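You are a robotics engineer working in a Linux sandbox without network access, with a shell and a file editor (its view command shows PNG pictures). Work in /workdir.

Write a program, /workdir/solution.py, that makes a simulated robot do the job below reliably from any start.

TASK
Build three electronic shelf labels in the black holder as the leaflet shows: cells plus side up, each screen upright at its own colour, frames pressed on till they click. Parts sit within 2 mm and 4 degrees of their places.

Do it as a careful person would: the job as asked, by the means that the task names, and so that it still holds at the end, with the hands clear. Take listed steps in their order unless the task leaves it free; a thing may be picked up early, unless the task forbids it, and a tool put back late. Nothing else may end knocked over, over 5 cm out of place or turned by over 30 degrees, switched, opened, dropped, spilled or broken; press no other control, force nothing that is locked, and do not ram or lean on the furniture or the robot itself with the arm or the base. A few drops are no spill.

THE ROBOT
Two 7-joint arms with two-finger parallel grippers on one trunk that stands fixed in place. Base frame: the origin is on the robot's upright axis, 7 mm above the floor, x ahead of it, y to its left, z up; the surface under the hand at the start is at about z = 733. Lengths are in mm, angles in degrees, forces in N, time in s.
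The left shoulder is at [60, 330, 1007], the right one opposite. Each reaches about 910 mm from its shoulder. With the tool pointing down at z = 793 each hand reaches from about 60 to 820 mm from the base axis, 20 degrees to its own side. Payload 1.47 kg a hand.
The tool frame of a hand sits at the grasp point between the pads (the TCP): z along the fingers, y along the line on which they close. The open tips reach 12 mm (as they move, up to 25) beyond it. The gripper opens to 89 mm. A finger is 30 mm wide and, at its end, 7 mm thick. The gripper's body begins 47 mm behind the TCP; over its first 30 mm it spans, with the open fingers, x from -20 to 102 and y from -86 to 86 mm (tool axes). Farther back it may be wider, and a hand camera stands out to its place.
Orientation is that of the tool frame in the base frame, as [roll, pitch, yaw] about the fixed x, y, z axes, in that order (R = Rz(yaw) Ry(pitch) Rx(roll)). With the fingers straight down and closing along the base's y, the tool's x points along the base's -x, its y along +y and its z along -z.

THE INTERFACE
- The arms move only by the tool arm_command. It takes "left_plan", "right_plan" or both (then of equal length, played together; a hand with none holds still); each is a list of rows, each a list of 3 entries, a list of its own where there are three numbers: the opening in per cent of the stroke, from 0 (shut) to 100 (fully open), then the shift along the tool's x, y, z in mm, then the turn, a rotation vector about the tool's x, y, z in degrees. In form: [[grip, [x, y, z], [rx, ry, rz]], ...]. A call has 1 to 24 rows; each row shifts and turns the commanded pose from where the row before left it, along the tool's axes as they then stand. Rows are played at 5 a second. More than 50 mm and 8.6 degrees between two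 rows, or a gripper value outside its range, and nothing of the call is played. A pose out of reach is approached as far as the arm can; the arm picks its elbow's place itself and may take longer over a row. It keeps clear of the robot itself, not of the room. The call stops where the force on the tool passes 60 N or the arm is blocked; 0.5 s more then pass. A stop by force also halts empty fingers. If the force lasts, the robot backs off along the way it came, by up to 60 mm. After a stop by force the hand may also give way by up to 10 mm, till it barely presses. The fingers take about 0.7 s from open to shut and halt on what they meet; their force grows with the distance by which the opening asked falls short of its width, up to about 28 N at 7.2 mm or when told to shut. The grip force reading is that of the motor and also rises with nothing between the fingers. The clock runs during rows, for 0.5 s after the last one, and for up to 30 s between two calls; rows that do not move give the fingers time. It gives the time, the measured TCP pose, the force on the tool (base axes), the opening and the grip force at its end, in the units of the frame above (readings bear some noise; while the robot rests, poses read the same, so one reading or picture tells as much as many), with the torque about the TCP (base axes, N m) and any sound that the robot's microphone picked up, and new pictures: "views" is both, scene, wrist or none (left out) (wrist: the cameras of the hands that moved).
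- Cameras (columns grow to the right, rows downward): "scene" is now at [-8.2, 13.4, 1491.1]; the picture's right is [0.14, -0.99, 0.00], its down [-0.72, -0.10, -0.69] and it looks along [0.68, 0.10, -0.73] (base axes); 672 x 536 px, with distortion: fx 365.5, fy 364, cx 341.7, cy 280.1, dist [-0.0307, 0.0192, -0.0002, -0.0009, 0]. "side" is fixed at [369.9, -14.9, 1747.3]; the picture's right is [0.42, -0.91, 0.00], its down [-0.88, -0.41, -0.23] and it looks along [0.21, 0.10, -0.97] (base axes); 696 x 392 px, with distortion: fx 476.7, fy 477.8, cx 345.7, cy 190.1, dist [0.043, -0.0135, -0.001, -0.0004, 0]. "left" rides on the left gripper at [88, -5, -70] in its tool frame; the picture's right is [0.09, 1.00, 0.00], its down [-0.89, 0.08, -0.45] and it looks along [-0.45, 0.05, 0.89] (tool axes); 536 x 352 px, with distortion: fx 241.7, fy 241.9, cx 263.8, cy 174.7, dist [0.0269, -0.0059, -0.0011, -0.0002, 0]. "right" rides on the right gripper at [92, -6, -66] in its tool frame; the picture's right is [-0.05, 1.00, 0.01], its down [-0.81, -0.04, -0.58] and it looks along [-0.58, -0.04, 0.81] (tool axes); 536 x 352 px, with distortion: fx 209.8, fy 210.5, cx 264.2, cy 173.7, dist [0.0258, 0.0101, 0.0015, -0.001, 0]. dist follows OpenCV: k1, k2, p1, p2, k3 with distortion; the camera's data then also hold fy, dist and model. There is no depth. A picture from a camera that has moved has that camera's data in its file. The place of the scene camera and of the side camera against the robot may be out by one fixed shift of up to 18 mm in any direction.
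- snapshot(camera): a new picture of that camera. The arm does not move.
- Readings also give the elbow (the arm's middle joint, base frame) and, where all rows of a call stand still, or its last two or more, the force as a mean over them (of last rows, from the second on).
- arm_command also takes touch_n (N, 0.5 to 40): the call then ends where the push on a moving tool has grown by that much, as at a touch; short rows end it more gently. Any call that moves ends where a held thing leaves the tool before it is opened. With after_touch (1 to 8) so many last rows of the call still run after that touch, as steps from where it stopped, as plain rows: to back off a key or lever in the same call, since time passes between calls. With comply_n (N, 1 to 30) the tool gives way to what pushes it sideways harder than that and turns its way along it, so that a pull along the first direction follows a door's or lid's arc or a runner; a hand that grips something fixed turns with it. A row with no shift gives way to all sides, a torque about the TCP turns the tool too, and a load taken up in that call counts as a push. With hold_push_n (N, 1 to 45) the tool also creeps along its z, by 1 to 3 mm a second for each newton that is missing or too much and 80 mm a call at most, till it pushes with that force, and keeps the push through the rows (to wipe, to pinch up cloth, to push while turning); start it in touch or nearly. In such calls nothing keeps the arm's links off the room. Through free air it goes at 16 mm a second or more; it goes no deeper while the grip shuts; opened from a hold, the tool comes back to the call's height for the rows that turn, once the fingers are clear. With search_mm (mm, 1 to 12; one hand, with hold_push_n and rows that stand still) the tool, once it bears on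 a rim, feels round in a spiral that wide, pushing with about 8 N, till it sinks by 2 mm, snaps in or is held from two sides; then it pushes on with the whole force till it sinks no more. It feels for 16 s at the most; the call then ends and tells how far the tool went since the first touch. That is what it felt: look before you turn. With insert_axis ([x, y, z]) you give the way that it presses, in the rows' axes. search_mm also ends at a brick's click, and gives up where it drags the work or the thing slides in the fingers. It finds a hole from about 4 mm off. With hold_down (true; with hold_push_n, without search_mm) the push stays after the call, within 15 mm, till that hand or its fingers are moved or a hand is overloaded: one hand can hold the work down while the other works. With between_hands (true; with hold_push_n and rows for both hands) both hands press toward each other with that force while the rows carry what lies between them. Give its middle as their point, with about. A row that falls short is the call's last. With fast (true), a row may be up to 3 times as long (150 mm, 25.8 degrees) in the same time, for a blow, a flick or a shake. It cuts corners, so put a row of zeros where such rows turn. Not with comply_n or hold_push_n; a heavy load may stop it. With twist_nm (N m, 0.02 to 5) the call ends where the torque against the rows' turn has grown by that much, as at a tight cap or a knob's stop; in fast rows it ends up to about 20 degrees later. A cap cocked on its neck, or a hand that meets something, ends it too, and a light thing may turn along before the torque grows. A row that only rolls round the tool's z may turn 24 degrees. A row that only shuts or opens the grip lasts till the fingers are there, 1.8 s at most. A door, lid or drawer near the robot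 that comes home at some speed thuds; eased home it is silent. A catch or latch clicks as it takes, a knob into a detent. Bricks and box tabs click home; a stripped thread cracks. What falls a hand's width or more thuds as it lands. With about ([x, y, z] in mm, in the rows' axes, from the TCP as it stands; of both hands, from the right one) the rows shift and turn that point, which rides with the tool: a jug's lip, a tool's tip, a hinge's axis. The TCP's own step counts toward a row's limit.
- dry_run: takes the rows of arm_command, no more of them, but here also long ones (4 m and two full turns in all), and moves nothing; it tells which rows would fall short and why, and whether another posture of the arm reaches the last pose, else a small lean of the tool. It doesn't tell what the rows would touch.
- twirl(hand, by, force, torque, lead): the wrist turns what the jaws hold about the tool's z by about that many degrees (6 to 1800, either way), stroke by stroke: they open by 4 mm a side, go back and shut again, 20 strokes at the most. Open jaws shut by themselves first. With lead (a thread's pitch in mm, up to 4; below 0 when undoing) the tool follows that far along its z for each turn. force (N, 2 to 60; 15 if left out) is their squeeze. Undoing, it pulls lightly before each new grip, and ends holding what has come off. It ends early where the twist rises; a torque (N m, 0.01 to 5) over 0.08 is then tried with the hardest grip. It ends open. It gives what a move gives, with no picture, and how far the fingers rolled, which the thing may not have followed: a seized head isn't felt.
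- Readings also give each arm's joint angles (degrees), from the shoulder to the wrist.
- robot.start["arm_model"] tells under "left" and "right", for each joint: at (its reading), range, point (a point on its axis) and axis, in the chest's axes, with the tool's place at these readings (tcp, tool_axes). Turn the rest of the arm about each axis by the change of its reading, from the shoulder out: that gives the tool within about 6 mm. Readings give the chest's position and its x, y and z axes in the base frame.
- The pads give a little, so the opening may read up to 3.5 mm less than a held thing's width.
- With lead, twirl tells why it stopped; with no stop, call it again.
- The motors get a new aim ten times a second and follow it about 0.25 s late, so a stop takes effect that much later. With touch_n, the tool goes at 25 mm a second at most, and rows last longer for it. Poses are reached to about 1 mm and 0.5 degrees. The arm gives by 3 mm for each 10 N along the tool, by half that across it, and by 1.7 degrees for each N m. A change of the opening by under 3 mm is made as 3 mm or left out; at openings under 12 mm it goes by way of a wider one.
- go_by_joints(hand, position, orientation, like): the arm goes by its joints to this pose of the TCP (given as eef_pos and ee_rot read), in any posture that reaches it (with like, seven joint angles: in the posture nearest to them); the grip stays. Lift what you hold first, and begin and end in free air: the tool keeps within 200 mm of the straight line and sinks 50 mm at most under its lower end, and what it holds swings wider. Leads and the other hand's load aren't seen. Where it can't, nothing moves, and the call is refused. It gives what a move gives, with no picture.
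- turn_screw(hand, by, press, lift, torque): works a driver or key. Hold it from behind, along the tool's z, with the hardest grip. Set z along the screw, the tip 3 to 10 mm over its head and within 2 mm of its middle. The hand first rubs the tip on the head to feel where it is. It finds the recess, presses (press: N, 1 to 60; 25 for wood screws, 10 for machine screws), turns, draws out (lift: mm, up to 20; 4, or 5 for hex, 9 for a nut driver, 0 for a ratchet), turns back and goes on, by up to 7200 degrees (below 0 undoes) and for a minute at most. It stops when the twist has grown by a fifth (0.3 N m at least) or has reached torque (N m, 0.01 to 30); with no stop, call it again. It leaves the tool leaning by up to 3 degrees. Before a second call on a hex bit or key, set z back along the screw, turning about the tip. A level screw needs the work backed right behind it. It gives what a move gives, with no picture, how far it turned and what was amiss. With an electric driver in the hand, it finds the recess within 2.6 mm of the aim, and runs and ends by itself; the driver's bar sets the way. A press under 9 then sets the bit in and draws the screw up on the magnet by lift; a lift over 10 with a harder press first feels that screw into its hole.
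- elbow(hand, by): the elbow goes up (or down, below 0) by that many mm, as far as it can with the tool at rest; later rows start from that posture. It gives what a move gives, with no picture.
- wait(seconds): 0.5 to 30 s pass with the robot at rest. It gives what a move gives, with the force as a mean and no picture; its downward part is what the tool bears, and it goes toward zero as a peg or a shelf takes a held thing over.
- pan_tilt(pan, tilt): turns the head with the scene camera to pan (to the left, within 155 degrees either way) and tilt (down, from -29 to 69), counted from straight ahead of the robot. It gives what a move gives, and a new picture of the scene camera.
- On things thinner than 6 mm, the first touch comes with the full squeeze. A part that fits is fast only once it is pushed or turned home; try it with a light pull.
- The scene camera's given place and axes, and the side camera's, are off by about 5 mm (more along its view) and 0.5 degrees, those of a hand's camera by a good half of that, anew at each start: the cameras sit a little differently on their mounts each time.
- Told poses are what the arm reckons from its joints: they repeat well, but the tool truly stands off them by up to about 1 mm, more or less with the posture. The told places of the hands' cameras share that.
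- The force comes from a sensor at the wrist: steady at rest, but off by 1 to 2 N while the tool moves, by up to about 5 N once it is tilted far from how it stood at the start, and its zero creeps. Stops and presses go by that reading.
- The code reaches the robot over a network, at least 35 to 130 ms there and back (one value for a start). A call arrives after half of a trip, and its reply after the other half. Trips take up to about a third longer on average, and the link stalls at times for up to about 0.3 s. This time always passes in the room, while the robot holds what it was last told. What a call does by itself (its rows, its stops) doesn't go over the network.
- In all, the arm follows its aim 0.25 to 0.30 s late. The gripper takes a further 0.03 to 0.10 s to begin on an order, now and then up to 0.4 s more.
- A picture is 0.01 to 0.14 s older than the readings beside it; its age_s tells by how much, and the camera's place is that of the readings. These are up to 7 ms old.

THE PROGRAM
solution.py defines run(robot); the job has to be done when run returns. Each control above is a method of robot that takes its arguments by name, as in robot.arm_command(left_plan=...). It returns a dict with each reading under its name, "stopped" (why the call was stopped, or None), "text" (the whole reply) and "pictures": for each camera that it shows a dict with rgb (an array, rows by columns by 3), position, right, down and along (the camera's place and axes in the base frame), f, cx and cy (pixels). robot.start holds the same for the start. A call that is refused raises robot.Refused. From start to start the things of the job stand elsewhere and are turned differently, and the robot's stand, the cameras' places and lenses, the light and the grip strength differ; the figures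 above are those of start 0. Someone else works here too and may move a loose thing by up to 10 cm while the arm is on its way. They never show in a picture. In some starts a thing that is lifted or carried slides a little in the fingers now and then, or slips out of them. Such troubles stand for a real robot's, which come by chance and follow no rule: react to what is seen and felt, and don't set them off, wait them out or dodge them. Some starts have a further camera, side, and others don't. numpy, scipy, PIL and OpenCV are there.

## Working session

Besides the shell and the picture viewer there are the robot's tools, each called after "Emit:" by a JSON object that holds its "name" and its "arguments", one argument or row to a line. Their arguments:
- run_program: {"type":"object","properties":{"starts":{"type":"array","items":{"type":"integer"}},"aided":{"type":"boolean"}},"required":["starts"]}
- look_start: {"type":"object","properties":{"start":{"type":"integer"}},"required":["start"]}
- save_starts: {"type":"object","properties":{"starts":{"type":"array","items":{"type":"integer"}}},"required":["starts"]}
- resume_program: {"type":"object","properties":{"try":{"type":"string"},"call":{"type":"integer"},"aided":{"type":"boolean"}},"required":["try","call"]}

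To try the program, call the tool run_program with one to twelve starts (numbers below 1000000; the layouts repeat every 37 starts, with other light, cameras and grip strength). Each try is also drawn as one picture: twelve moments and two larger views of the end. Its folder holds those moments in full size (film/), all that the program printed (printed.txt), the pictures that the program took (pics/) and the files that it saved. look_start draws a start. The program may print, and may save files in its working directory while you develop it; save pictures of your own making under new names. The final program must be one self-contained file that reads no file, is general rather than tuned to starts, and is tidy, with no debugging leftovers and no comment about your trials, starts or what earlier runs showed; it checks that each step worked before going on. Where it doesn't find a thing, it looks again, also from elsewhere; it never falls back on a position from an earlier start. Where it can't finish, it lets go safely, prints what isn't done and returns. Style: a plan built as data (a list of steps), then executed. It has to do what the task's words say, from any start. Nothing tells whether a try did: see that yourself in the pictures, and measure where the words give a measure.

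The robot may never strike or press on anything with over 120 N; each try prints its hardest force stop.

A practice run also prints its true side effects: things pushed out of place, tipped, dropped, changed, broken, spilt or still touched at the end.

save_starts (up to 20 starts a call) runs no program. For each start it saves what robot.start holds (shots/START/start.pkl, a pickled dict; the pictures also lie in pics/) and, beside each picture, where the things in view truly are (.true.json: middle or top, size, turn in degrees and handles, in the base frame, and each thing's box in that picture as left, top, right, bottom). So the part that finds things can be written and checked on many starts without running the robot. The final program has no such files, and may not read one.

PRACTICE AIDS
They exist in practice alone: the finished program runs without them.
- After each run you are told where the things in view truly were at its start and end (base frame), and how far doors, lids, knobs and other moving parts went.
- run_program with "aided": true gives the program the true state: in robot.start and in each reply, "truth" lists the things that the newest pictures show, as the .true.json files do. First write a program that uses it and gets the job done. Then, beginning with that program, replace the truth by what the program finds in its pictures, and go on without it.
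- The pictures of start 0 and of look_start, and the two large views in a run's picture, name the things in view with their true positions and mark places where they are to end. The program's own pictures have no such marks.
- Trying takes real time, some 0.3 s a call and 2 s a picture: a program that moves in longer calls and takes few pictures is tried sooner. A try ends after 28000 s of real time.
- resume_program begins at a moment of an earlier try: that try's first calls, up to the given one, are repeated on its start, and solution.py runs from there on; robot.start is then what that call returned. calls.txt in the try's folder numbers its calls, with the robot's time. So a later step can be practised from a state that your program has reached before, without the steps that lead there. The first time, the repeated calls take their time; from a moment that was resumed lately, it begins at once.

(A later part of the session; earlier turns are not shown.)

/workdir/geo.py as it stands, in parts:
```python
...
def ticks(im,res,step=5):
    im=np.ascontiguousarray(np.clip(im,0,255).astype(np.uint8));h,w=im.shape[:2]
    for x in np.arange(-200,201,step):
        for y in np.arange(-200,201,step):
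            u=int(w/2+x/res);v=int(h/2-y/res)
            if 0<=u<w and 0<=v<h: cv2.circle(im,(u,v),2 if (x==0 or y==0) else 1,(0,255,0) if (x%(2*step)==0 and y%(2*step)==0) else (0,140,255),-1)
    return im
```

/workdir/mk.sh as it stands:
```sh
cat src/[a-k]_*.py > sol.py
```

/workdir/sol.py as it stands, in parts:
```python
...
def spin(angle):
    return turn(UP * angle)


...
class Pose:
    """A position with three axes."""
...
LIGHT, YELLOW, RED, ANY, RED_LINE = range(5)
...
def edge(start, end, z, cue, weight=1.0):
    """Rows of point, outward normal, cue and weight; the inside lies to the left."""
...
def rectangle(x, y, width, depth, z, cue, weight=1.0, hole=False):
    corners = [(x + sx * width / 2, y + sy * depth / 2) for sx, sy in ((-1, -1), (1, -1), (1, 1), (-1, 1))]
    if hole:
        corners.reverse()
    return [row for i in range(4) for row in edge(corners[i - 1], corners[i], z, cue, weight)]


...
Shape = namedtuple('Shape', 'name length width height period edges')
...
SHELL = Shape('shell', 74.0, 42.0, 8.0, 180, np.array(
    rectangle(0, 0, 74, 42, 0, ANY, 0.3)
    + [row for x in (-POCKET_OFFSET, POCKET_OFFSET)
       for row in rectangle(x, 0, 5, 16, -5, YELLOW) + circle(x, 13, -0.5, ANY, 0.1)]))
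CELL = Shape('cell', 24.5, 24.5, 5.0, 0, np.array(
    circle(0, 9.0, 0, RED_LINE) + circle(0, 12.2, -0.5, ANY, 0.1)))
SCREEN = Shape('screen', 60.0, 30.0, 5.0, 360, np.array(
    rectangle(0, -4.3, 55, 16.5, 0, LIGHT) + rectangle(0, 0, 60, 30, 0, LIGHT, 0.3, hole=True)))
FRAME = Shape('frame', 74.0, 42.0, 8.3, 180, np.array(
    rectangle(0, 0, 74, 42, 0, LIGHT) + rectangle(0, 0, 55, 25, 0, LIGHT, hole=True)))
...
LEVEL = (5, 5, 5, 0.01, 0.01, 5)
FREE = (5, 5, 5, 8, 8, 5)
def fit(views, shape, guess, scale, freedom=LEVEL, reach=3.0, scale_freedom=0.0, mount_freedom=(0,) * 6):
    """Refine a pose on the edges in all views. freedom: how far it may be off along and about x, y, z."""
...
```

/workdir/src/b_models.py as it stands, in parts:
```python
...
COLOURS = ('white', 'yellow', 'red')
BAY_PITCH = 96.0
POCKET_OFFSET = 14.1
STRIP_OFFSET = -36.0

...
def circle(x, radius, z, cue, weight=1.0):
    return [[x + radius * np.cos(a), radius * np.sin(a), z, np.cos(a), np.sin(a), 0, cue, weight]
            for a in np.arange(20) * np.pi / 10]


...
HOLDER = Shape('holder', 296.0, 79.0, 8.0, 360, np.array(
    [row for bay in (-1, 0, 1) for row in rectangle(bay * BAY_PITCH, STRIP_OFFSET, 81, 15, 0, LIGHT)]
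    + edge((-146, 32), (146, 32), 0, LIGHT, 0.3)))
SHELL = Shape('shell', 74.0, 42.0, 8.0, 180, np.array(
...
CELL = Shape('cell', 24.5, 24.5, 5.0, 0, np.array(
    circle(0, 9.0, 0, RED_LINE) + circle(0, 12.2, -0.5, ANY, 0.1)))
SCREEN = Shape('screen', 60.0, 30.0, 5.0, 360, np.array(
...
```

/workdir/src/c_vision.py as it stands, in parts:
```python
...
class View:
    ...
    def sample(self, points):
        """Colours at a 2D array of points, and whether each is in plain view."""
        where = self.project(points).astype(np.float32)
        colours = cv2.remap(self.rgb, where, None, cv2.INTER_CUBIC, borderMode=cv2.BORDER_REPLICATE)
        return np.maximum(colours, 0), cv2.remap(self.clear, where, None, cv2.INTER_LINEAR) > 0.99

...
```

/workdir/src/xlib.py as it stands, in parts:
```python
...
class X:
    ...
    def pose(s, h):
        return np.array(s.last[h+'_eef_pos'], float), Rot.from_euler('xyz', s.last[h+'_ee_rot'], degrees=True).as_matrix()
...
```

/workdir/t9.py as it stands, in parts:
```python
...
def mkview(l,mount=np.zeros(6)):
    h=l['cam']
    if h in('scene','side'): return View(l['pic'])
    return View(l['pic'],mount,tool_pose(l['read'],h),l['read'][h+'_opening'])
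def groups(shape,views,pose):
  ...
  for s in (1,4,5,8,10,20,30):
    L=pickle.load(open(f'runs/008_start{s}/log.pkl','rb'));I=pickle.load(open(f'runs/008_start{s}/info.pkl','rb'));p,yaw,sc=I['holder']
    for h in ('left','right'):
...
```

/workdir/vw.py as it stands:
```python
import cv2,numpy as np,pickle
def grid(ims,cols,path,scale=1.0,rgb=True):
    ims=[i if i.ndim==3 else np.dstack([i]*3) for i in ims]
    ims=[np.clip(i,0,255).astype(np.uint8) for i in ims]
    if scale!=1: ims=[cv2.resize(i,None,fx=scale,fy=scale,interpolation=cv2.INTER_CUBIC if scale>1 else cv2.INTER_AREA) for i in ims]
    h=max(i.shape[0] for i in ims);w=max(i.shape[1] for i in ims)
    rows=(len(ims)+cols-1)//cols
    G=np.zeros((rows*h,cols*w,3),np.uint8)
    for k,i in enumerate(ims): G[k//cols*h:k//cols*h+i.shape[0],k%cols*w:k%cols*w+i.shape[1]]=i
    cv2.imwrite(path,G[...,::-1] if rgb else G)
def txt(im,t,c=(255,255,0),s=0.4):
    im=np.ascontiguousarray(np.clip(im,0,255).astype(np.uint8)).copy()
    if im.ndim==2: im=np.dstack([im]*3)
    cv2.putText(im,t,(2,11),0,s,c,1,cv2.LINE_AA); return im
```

View /workdir/v/a.png

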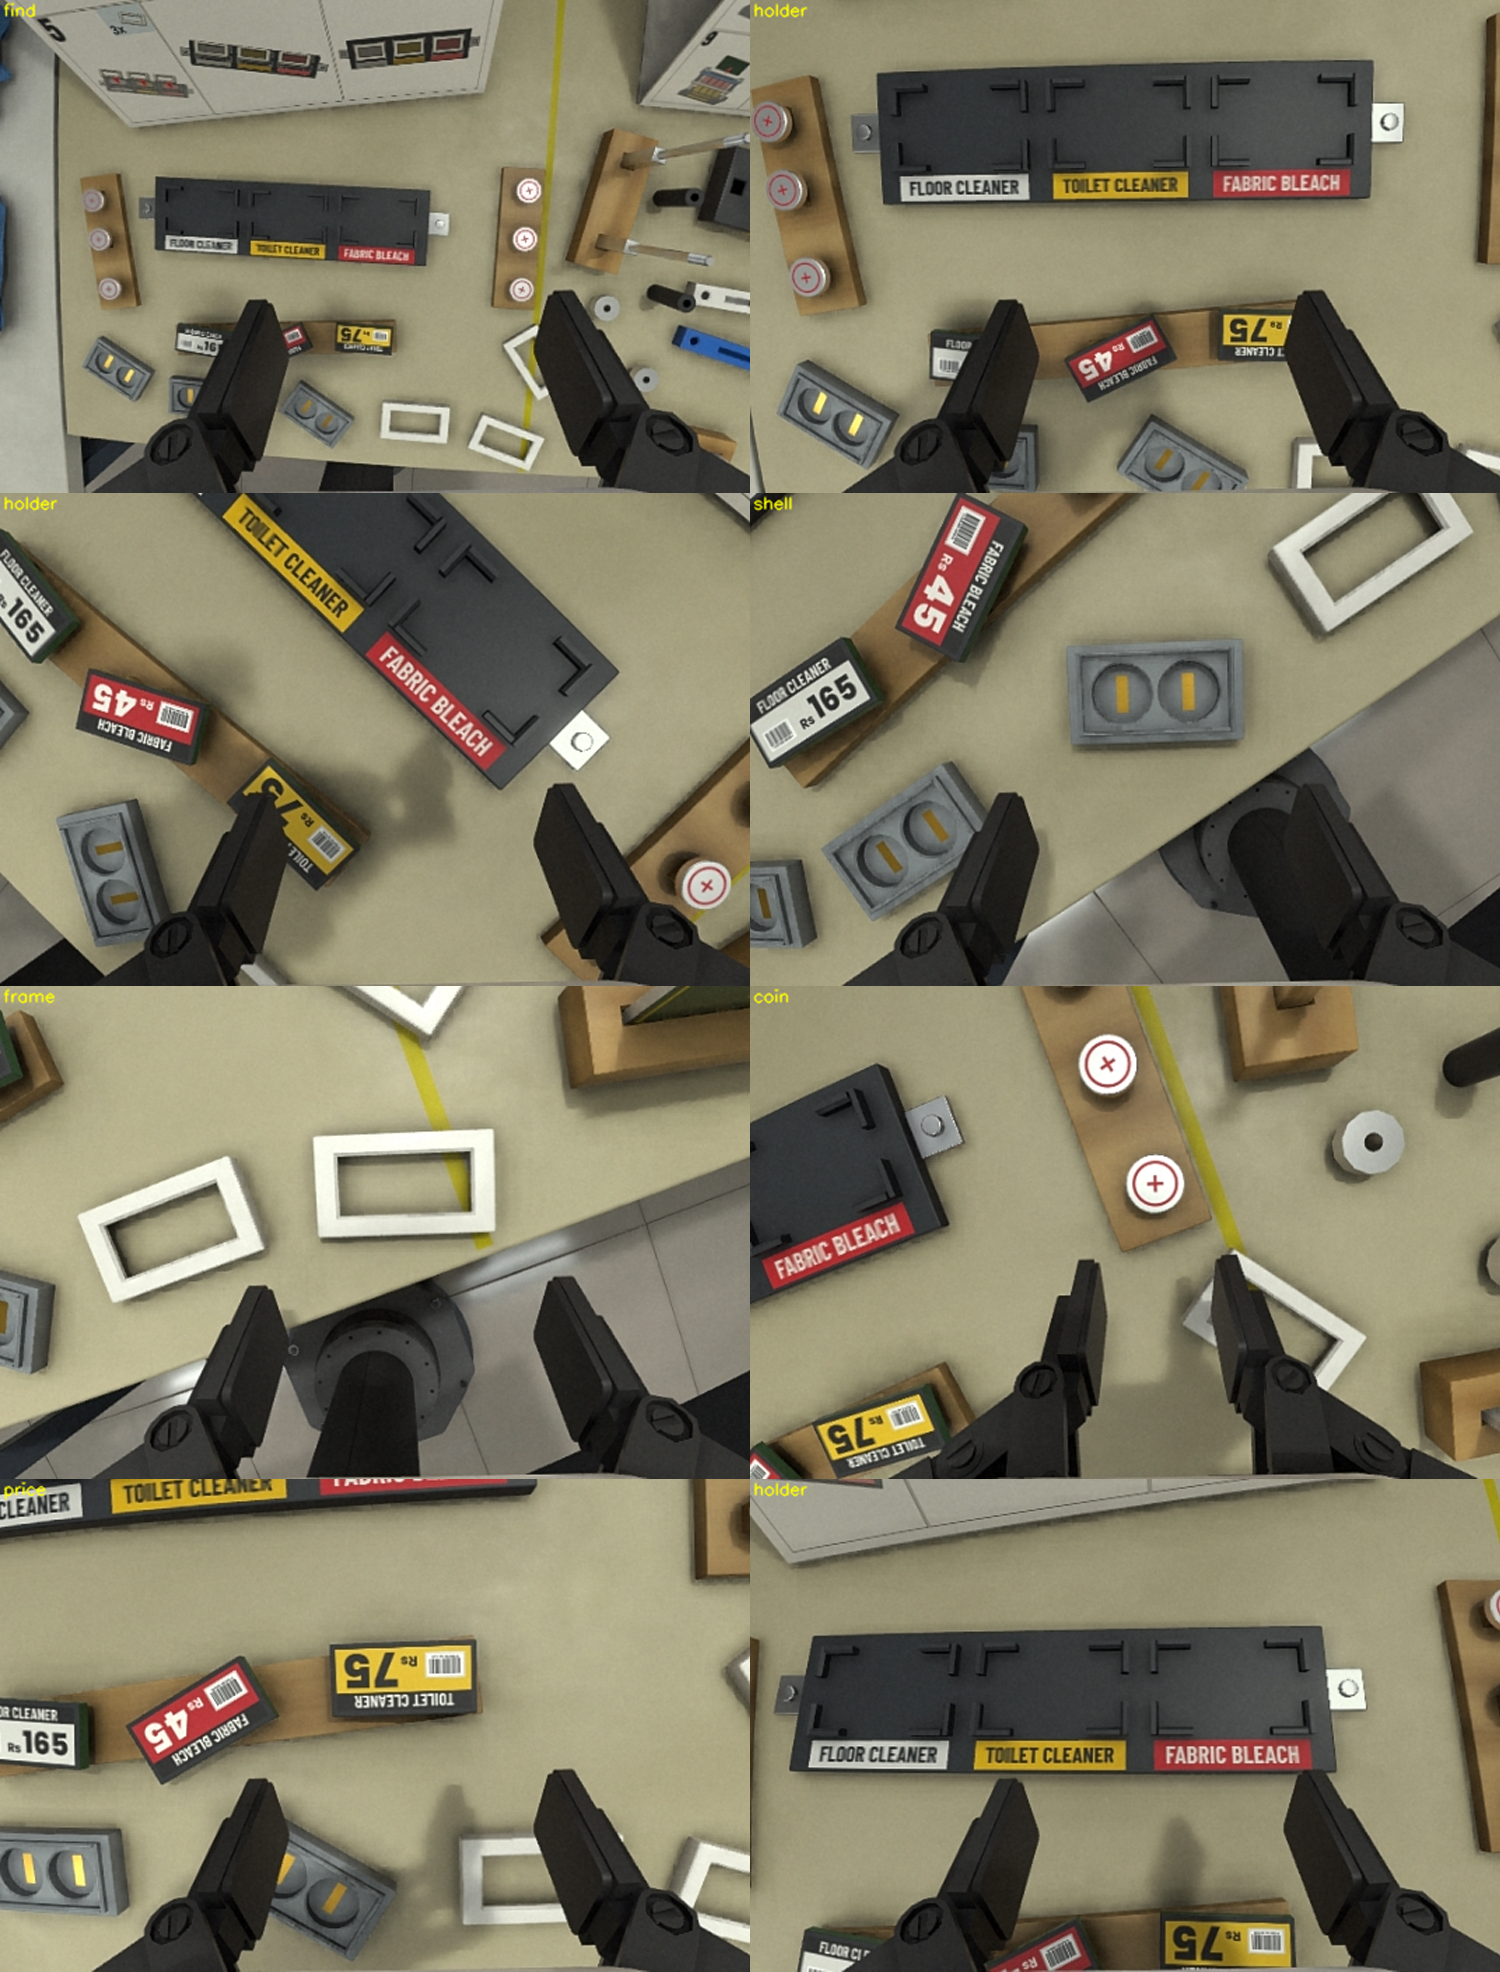

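```bash
cd /workdir && cat > t11.py <<'E'
from t9 import *
import sol
def run(HOLDER,SHELL,FRAME,CELL,SCREEN,show=True):
  rows=[];CAL={}
  for s in (1,4,5,8,10,20,30):
    L=pickle.load(open(f'runs/008_start{s}/log.pkl','rb'));I=pickle.load(open(f'runs/008_start{s}/info.pkl','rb'));p,yaw,sc=I['holder']
    for h in ('left','right'):
        vs=[mkview(l) for l in L if l['cam']==h and l['tag']=='holder']
        best=max((fit(vs[:1],HOLDER,Pose(p+[dx,dy,8],spin(yaw)),sc,(8,8,2,.01,.01,3),6,.02) for dx in(-8,0,8) for dy in(-14,-7,0,7,14)),key=lambda f:f.quality)
        f=fit(vs,HOLDER,best.pose,best.scale,(8,8,8,.01,.01,3),6,.05,(3,3,3,.3,.3,.3))
        f=fit(vs,HOLDER,f.pose,f.scale,(8,8,8,.01,.01,3),3,.05,(3,3,3,.3,.3,.3));CAL[s,h]=f
        g=groups(HOLDER,vs,f.pose)
        ks=sorted(g,key=lambda k:(k[1],k[2]))
        if not rows: print(ks)
        rows.append(1)
        print(s,h[0],'q%.2f sc %.3f (%.3f) yaw %.2f'%(f.quality,f.scale,sc,f.pose.yaw),f.pose.at-[0,0,p[2]],f.mount,np.array([k[2]+np.median(g[k])/f.scale for k in ks]))
  pickle.dump(CAL,open('cal.pkl','wb'))
P=98
HOLDER = Shape('holder', 296.0, 79.0, 8.0, 360, np.array(
    [row for bay in (-1, 0, 1) for row in rectangle(bay * P, -37, 84, 15.4, 0, LIGHT)]
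    + edge((-146, 33), (146, 33), 0, LIGHT, 0.3)))
run(HOLDER,0,0,0,0)
E
sh mk.sh; time python3 t11.py
```

```text
[(0, 'x', -42.0, -1), (0, 'x', 42.0, 1), (0, 'x', 56.0, -1), (0, 'y', -44.7, -1), (0, 'y', -29.3, 1), (0, 'y', 33.0, -1)]
1 l q0.87 sc 1.082 (1.068) yaw -95.56 [647.07   1.06   6.72] [-2.44  3.06  2.13  0.24 -0.04 -0.03] [-41.12  41.39  56.07 -44.7  -29.31  33.  ]
1 r q0.89 sc 1.072 (1.068) yaw -95.53 [647.78   0.61   9.8 ] [-0.63  1.93 -4.04  0.07  0.03 -0.31] [ 41.84  56.43 -44.7  -29.3   32.99]
4 l q0.87 sc 1.038 (1.041) yaw -74.78 [769.15  88.76  10.38] [ 0.01  0.47 -5.41 -0.13 -0.4  -0.76] [-55.95 -41.63  41.16  55.84 -44.7  -29.3   33.04]
4 r q0.88 sc 1.040 (1.041) yaw -75.51 [767.7   88.14   9.97] [ 1.73  0.3  -8.31 -0.09  0.09 -0.01] [-138.63  -53.82   41.21   56.    140.67  -44.7   -29.3    33.02]
5 l q0.84 sc 1.003 (1.000) yaw -88.34 [711.56  -6.93   8.79] [ 3.69 -1.23 -4.86 -0.46 -0.33  0.09] [-140.04   56.    -44.7   -29.3    33.04]
5 r q0.86 sc 1.017 (1.000) yaw -88.70 [711.87  -0.4    5.4 ] [-0.78  0.83  3.14  0.09 -0.03  0.64] [-55.96 -41.39  41.68  56.04 -44.7  -29.3   33.  ]
8 l q0.85 sc 0.962 (0.959) yaw -98.39 [ 657.12 -168.98    8.27] [-0.96  0.45  0.35  0.1  -0.08 -0.5 ] [-54.75 -40.07  41.83  56.58 -44.7  -29.3   33.01]
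8 r q0.68 sc 0.996 (0.959) yaw -100.40 [ 655.5  -169.81    3.64] [-2.73  3.48 -6.29 -0.46  0.09  1.35] [ 42.02  56.94 140.   -44.69 -29.31  32.93]
10 l q0.68 sc 0.935 (0.932) yaw -102.13 [ 726.05 -255.41    9.74] [-5.03  0.46 -3.39 -0.22  0.16 -1.37] [-140.34  -41.86   42.05   56.96  139.92  -44.7   -29.3    33.03]
10 r q0.87 sc 0.929 (0.932) yaw -103.22 [ 723.28 -259.19    9.16] [-0.64  1.38 -1.81 -0.01 -0.1  -0.29] [-56.69 -41.92 -44.7  -29.29  33.01]
20 l q0.87 sc 0.946 (0.959) yaw -100.29 [ 644.5  -175.14    5.13] [ 1.4  -2.    1.96 -0.41 -0.13  0.52] [-138.95  -56.39  -41.72   41.16   57.41  -44.69  -29.3    32.99]
20 r q0.74 sc 0.910 (0.959) yaw -99.06 [ 646.18 -177.     27.28] [  0.48  -0.46 -12.87  -0.11   0.11  -0.89] [-56.06 -41.89  41.92  56.18 140.24 -44.69 -29.28  31.99]
30 l q0.88 sc 1.014 (1.000) yaw -92.33 [ 714.78 -101.56    9.23] [-0.54 -2.54 -6.52 -0.31 -0.46 -0.96] [-55.92 -41.16  41.32  56.14 -44.7  -29.3   33.04]
30 r q0.89 sc 1.015 (1.000) yaw -93.02 [ 711.58 -101.59    7.05] [ 1.82 -0.54 -5.23  0.21  0.14 -0.05] [-140.28   41.63   56.12  139.6   -44.7   -29.31   32.99]
real	0m8.322s
user	0m7.634s
sys	0m0.217s
```

```bash
cd /workdir && cat > t12.py <<'E'
from t9 import *
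CAL=pickle.load(open('cal.pkl','rb'))
def ortho(v,pose,w,h,res,z=0):
    u=(np.arange(int(w/res))+.5)*res-w/2;vv=h/2-(np.arange(int(h/res))+.5)*res
    P=np.stack(np.broadcast_arrays(u[None,:],vv[:,None],z),-1)
    return v.sample(pose(P))[0],u,vv
if __name__=='__main__':
  ims=[]
  for s,h in ((1,'right'),(4,'left'),(5,'right'),(8,'left'),(10,'right'),(20,'left'),(30,'right')):
    L=pickle.load(open(f'runs/008_start{s}/log.pkl','rb'));f=CAL[s,h];sc=pickle.load(open(f'runs/008_start{s}/info.pkl','rb'))['holder'][2]
    vs=[mkview(l,f.mount) for l in L if l['cam']==h and l['tag']=='holder']
    o,u,vv=ortho(vs[0],f.pose,360,120,.25)
    ims.append(255*(o/255)**.6)
    band=o[(abs(vv+37*f.scale)<7*f.scale)&(abs(vv+37*f.scale)>5.2*f.scale)][...,0].mean(0)
    d=gaussian_filter1d(band,2,order=1)
    from scipy.signal import find_peaks
    pk=find_peaks(abs(d),height=4)[0]
    print(s,'%.3f'%sc,u[pk]/sc)
  grid(ims[:5:2],1,'v/a.png')
E
python3 t12.py
```

```text
1 1.068 [-146.24 -134.07  -53.28  -38.52   42.03   56.79  137.11  149.52]
4 1.041 [-148.36 -136.11  -55.86  -40.96   39.04   53.94  133.94  145.96]
5 1.000 [-147.88 -135.88  -54.38  -39.38   42.12   57.12  138.62  150.88]
8 0.959 [-183.57 -147.61 -135.36  -54.85  -40.     40.26   55.11  135.62  147.61  174.45  180.7 ]
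10 0.932 [-148.67 -136.61  -56.44  -41.96   38.21   52.68  132.58  144.65]
20 0.959 [-147.35 -135.62  -55.37  -41.56   38.43   52.5   131.98  143.7 ]
30 1.000 [-147.62 -135.62  -53.62  -39.12   42.62   57.12  138.88  150.88]
```

View /workdir/v/a.png

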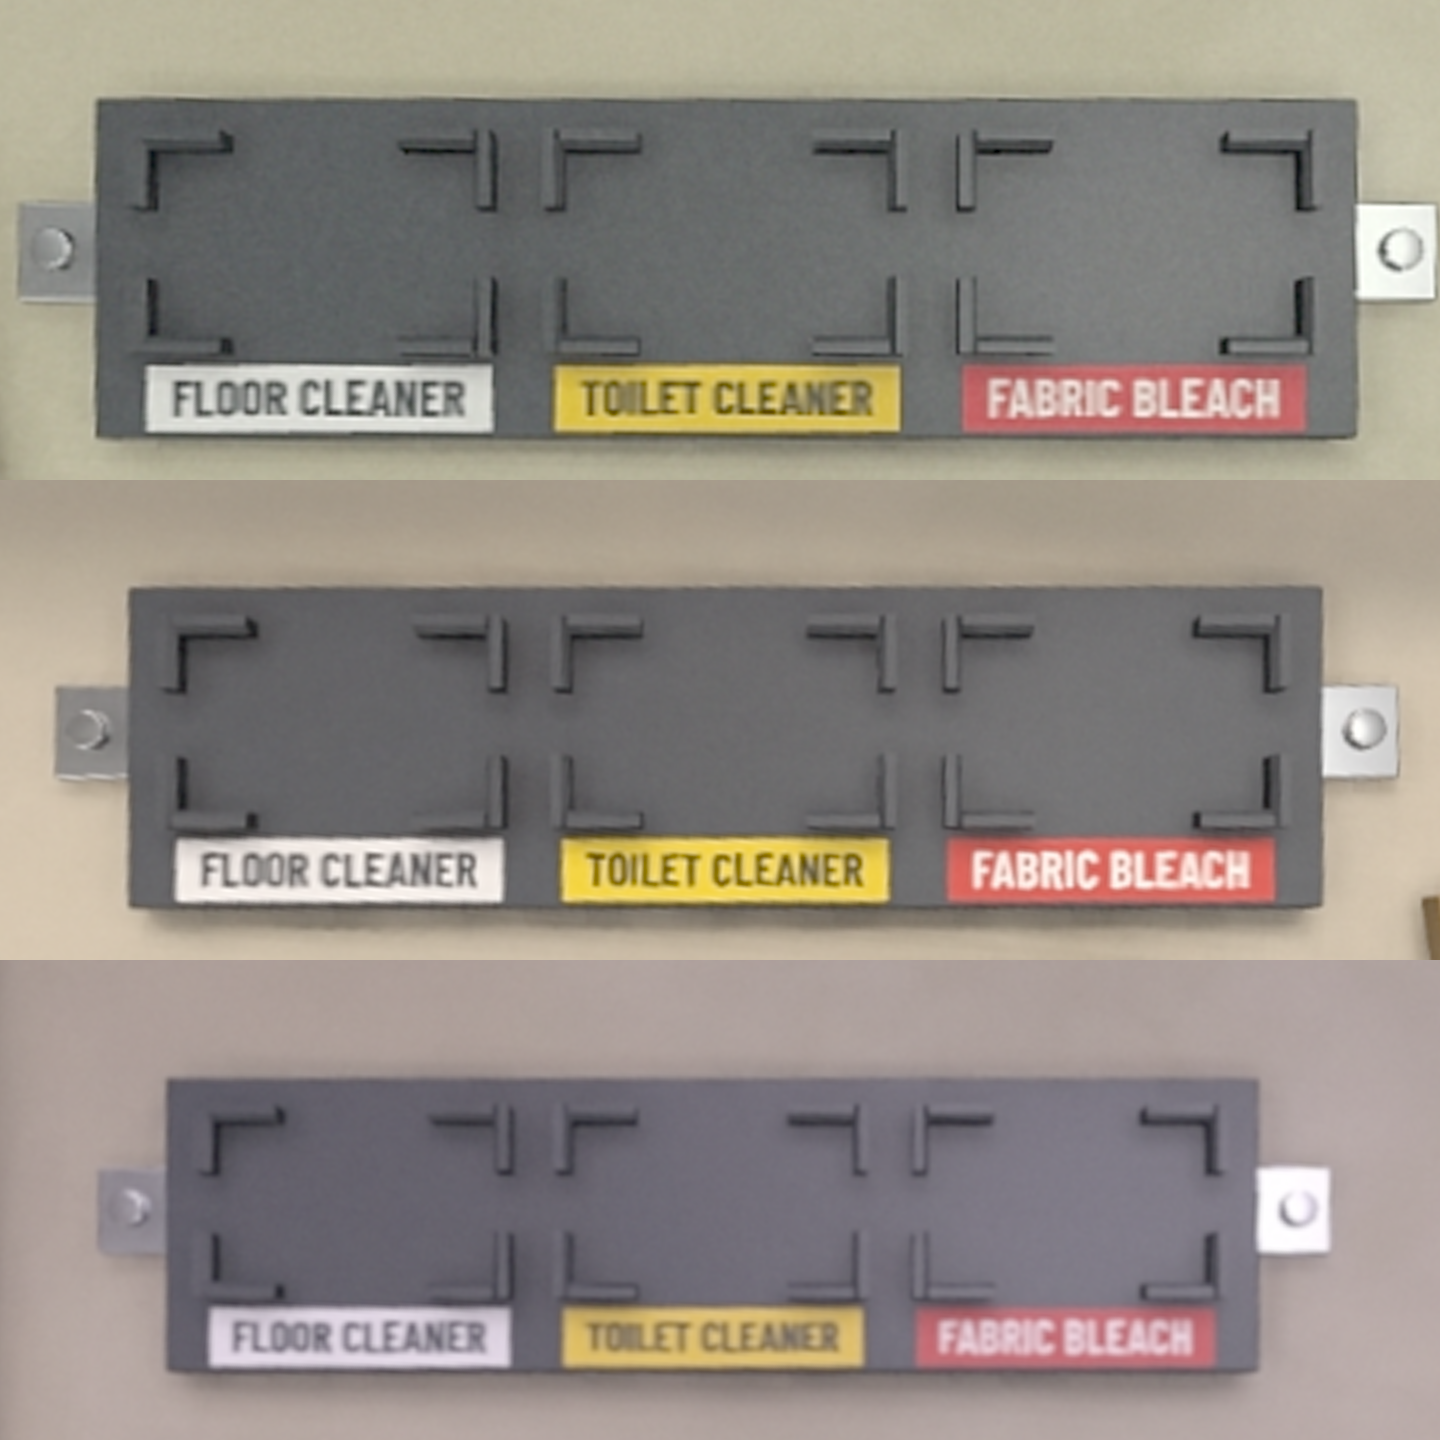

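```bash
cd /workdir && sed -i 's/^P=98/P=95.2/; s/rectangle(bay \* P, -37, 84, 15.4/rectangle(bay * P, -35, 80.4, 15.4/; s/edge((-146, 33), (146, 33)/edge((-146, 35), (146, 35)/' t11.py && time python3 t11.py
```

```text
[(0, 'x', -135.4, -1), (0, 'x', -55.0, 1), (0, 'x', -40.2, -1), (0, 'x', 40.2, 1), (0, 'x', 55.0, -1), (0, 'x', 135.4, 1), (0, 'y', -42.7, -1), (0, 'y', -27.3, 1), (0, 'y', 35.0, -1)]
1 l q0.98 sc 1.059 (1.068) yaw -95.02 [645.26   1.05  12.21] [-2.65  1.05  0.46  0.06 -0.   -0.57] [-135.52  -54.97  -40.22   40.21   54.92  135.38  -42.7   -27.3    35.06]
1 r q0.98 sc 1.065 (1.068) yaw -95.54 [645.61  -1.1   11.28] [-1.04  0.56 -4.65 -0.17  0.14 -0.29] [-135.83  -55.05  -40.11   40.28   55.01  135.27  -42.71  -27.3    35.02]
4 l q0.99 sc 1.029 (1.041) yaw -75.33 [764.2   87.87  10.49] [ 0.47  3.06 -3.48 -0.   -0.43 -0.22] [-135.53  -54.96  -40.22   40.24   55.05  135.33  -42.69  -27.3    34.98]
4 r q0.98 sc 1.040 (1.041) yaw -75.50 [765.97  86.68   9.92] [ 1.65  0.22 -8.36 -0.11  0.11 -0.02] [-135.6   -54.84  -40.23   40.2    55.02  135.26  -42.71  -27.29   35.05]
5 l q0.93 sc 1.000 (1.000) yaw -88.23 [709.55  -1.65   9.74] [ 3.55 -1.72 -5.17 -0.52 -0.32 -0.01] [-135.41  -54.9   -40.21   40.18   54.95  135.42  -42.69  -27.31   35.06]
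5 r q0.99 sc 0.999 (1.000) yaw -88.45 [707.41  -1.79   7.74] [-0.53  2.48  4.1   0.13 -0.05  0.39] [-135.5   -54.86  -40.22   40.22   54.95  135.4   -42.69  -27.31   35.01]
8 l q0.99 sc 0.948 (0.959) yaw -98.88 [ 652.53 -168.85    9.77] [-1.01  1.74  1.47 -0.05 -0.11 -0.01] [-135.37  -54.96  -40.24   40.19   54.85  135.44  -42.7   -27.31   35.03]
8 r q0.70 sc 1.017 (0.959) yaw -99.46 [ 651.83 -170.38   -3.74] [-1.43  6.56 -4.03 -0.34 -0.12  0.43] [-135.38  -55.02  -40.25   40.15   55.12  135.37  -42.69  -27.3    35.03]
10 l q0.94 sc 0.924 (0.932) yaw -102.97 [ 722.18 -256.26    9.27] [-5.41  2.14 -0.39  0.06  0.11 -0.51] [-135.18  -54.96  -40.21   40.04   55.02  135.39  -42.71  -27.3    35.06]
10 r q0.97 sc 0.936 (0.932) yaw -103.09 [ 722.16 -257.18    7.18] [-0.68  1.3  -1.66 -0.05 -0.03 -0.42] [-135.39  -54.96  -40.21   40.13   54.98  135.27  -42.7   -27.3    35.06]
20 l q0.94 sc 0.955 (0.959) yaw -99.77 [ 645.59 -173.23    4.82] [ 1.29 -4.    0.47 -0.35 -0.14  0.  ] [-135.32  -54.77  -40.18   40.37   55.11  135.12  -42.69  -27.32   35.01]
20 r q0.33 sc 0.906 (0.959) yaw -100.29 [ 650.36 -175.48   21.88] [-1.65 -2.13  3.44 -0.08  0.23  0.35] [-54.7   40.21  53.19 135.41 -42.7  -27.28  34.45]
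30 l q0.95 sc 0.991 (1.000) yaw -92.82 [ 709.15 -100.4    11.88] [-0.78 -0.56 -4.83 -0.36 -0.43 -0.46] [-135.43  -54.94  -40.17   40.14   55.01  135.92  -42.7   -27.31   35.  ]
30 r q0.98 sc 1.005 (1.000) yaw -93.29 [ 709.42 -103.46    9.3 ] [ 1.52 -0.76 -5.69  0.21  0.15  0.22] [-135.42  -54.76  -40.19   40.28   54.92  135.18  -42.71  -27.31   35.04]
real	0m7.382s
user	0m7.375s
sys	0m0.200s
```

```bash
cd /workdir && python3 - <<'E'
import re
p='src/b_models.py';s=open(p).read()
s=s.replace('BAY_PITCH = 96.0','BAY_PITCH = 95.2').replace('STRIP_OFFSET = -36.0','STRIP_OFFSET = -35.0').replace('STRIP_OFFSET, 81, 15, 0','STRIP_OFFSET, 80.4, 15.4, 0').replace('edge((-146, 32), (146, 32)','edge((-146, 35), (146, 35)').replace("296.0, 79.0","295.0, 79.0")
s=s.replace('circle(0, 9.0, 0','circle(0, 8.75, 0')
open(p,'w').write(s)
E
sh mk.sh
cat > t13.py <<'E'
from t12 import *
G={};ims={}
for (s,h),f in CAL.items():
    if f.quality<.9: continue
    L=pickle.load(open(f'runs/008_start{s}/log.pkl','rb'));p=pickle.load(open(f'runs/008_start{s}/info.pkl','rb'))['holder'][0]
    o='%d %s'%(s,h[0])
    for tag,shape in (('shell',SHELL),('frame',FRAME),('coin',CELL),('price',SCREEN)):
        M=[l for l in L if l['cam']==h and l['tag']==tag];t=M[0]['thing'];vs=[mkview(l,f.mount) for l in M]
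        g=Pose(t['centre'][:2]+[t['foot_top_z'][0]+shape.height*f.scale+f.pose.at[2]-p[2]-8*f.scale],spin(t['yaw']))
        r=fit(vs,shape,g,f.scale,LEVEL,3,.05)
        r=fit(vs,shape,r.pose,r.scale,LEVEL,2,.05);sw=fit.debug[2]
        for k,v in groups(shape,vs,r.pose).items(): G.setdefault((tag,)+k,[]).extend(v)
        G.setdefault((tag,'scale'),[]).append(r.scale/f.scale*100)
        r=fit(vs,shape,r.pose,f.scale,LEVEL,2);G.setdefault((tag,'z'),[]).append((r.pose.at[2]-g.at[2]));G.setdefault((tag,'h'),[]).append((r.pose.at[2]-f.pose.at[2])/f.scale)
        ims.setdefault(tag,[]).append([ortho(v,Pose(r.pose.at,r.pose.axes*f.scale),84,52,.125)[0] for v in vs])
        r2=fit(vs,shape,r.pose,f.scale,FREE,2)
        o+='   %s q%.2f %s t%.1f sw%.2f'%(tag,r.quality,(r.pose.at-g.at).round(1),r2.pose.tilt,sw)
    print(o)
for k in sorted(G,key=str): print(k,'%.2f/%.2f'%(np.median(G[k]),np.median(abs(G[k]-np.median(G[k])))),end='; ')
from geo import ticks
grid([ticks(np.median([i for j in ims[k] for i in j],0),.125) for k in ims],2,'v/a.png')
E
python3 t13.py
```

```text
1 l   shell q0.68 [ 0.6 -0.4  0.3] t1.9 sw-0.02   frame q0.90 [ 0.7 -0.2 -2.4] t0.9 sw0.09   coin q0.95 [ 0.4 -0.3 -2.9] t2.6 sw0.00   price q0.53 [ 1.   0.2 -1.5] t6.8 sw1.11
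1 r   shell q0.80 [ 0.6 -0.3  0.3] t1.5 sw-0.08   frame q0.94 [ 0.7  0.1 -1.8] t0.6 sw0.05   coin q0.91 [ 0.3 -0.8 -1.3] t0.1 sw0.00   price q0.62 [-0.4 -0.  -2.8] t3.4 sw0.96
4 l   shell q0.73 [-1.2  0.5  1.1] t2.2 sw-0.20   frame q0.90 [-0.8  1.2 -1.6] t0.4 sw0.03   coin q0.98 [-1.1  1.6 -0.4] t1.0 sw0.00   price q0.71 [0.4 1.6 0.4] t7.6 sw1.05
4 r   shell q0.69 [0.8 0.2 1.7] t0.0 sw-0.43   frame q0.84 [ 0.4  0.4 -1.5] t2.8 sw0.04   coin q0.95 [ 0.2 -0.5  0.5] t1.2 sw0.00   price q0.62 [0.5 0.2 0.3] t2.2 sw0.29
5 l   shell q0.83 [ 2.4 -0.9  1.5] t0.1 sw-0.53   frame q0.81 [ 1.3 -0.7 -1.3] t1.9 sw-0.00   coin q0.95 [1.2 0.6 0.1] t2.3 sw0.00   price q0.64 [ 1.8 -0.1  0.5] t10.1 sw0.59
5 r   shell q0.77 [ 0.5  0.3 -0.1] t0.1 sw-0.40   frame q0.86 [ 0.3 -0.1 -1.4] t1.4 sw0.02   coin q0.88 [-0.5 -0.4 -0.5] t1.2 sw0.00   price q0.64 [ 0.3 -0.  -0.2] t10.1 sw1.07
8 l   shell q0.69 [0.5 1.2 1.1] t1.1 sw-0.49   frame q0.85 [ 0.2  1.2 -2.3] t0.3 sw0.03   coin q0.98 [ 0.   1.3 -1.9] t1.4 sw0.00   price q0.66 [ 1.   1.2 -0.5] t10.2 sw1.18
10 l   shell q0.70 [-0.7  0.7 -0.9] t2.3 sw-0.44   frame q0.83 [-0.6 -0.1 -2.4] t2.2 sw0.09   coin q0.89 [-0.6  1.2 -2.8] t1.4 sw0.00   price q0.65 [-0.7  0.7 -1.5] t6.6 sw0.93
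10 r   shell q0.78 [0.3 0.1 2.1] t1.5 sw-0.23   frame q0.86 [-0.9  0.8 -0.9] t2.4 sw0.00   coin q0.78 [ 0.3 -0.   1.4] t8.2 sw0.00   price q0.61 [ 0.5 -0.3  1.8] t8.3 sw1.01
20 l   shell q0.70 [ 0.4 -0.5  0.3] t2.7 sw-0.53   frame q0.69 [ 0.5 -0.5 -0.4] t3.6 sw-0.05   coin q0.86 [-0.3 -1.1  0.5] t1.9 sw0.00   price q0.52 [ 0.1 -0.5  2.5] t8.6 sw0.11
30 l   shell q0.55 [ 0.5  0.5 -1.8] t1.6 sw-0.51   frame q0.72 [ 1.6  1.3 -2. ] t1.8 sw0.02   coin q0.94 [ 0.   0.7 -2.5] t1.6 sw0.00   price q0.62 [ 0.5  0.4 -3. ] t13.0 sw0.90
30 r   shell q0.71 [1.  0.2 0.3] t1.8 sw-0.69   frame q0.53 [-0.2 -1.4 -4.7] t4.2 sw0.26   coin q0.70 [-0.4 -0.2 -2.2] t1.9 sw0.00   price q0.65 [-0.9 -1.1 -0.8] t8.0 sw1.10
('coin', 'h') 11.68/0.69; ('coin', 'scale') 100.11/0.59; ('coin', 'z') -0.91/1.39; ('coin', 3, 'c') 0.09/0.23; ('coin', 4, 'c') 0.00/0.05; ('frame', 'h') -1.34/0.35; ('frame', 'scale') 100.48/0.27; ('frame', 'z') -1.72/0.47; ('frame', 0, 'x', -27.5, 1) 0.02/0.12; ('frame', 0, 'x', -37.0, -1) -0.02/0.10; ('frame', 0, 'x', 27.5, -1) -0.01/0.14; ('frame', 0, 'x', 37.0, 1) 0.03/0.12; ('frame', 0, 'y', -12.5, 1) -0.04/0.19; ('frame', 0, 'y', -21.0, -1) -0.00/0.09; ('frame', 0, 'y', 12.5, -1) 0.01/0.11; ('frame', 0, 'y', 21.0, 1) 0.00/0.09; ('price', 'h') 12.75/0.95; ('price', 'scale') 102.18/0.92; ('price', 'z') -0.36/0.98; ('price', 0, 'x', -27.5, -1) 0.78/0.36; ('price', 0, 'x', -30.0, 1) -0.01/0.16; ('price', 0, 'x', 27.5, 1) -0.72/0.33; ('price', 0, 'x', 30.0, -1) 0.01/0.11; ('price', 0, 'y', -12.6, -1) -0.01/0.08; ('price', 0, 'y', -15.0, 1) -1.02/0.21; ('price', 0, 'y', 15.0, -1) 0.03/0.26; ('price', 0, 'y', 4.0, 1) 0.04/0.09; ('shell', 'h') 0.29/0.85; ('shell', 'scale') 100.78/0.57; ('shell', 'z') 0.30/0.82; ('shell', 1, 'x', -11.6, 1) -0.32/0.19; ('shell', 1, 'x', -16.6, -1) -0.04/0.11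; ('shell', 1, 'x', 11.6, -1) 0.30/0.13; ('shell', 1, 'x', 16.6, 1) 0.05/0.10; ('shell', 1, 'y', -8.0, -1) -0.02/0.12; ('shell', 1, 'y', 8.0, 1) -0.11/0.12; ('shell', 3, 'c') -0.07/0.23; ('shell', 3, 'x', -37.0, -1) 0.04/0.16; ('shell', 3, 'x', 37.0, 1) -0.02/0.13; ('shell', 3, 'y', -21.0, -1) 0.08/0.13; ('shell', 3, 'y', 21.0, 1) -0.03/0.14; 
```

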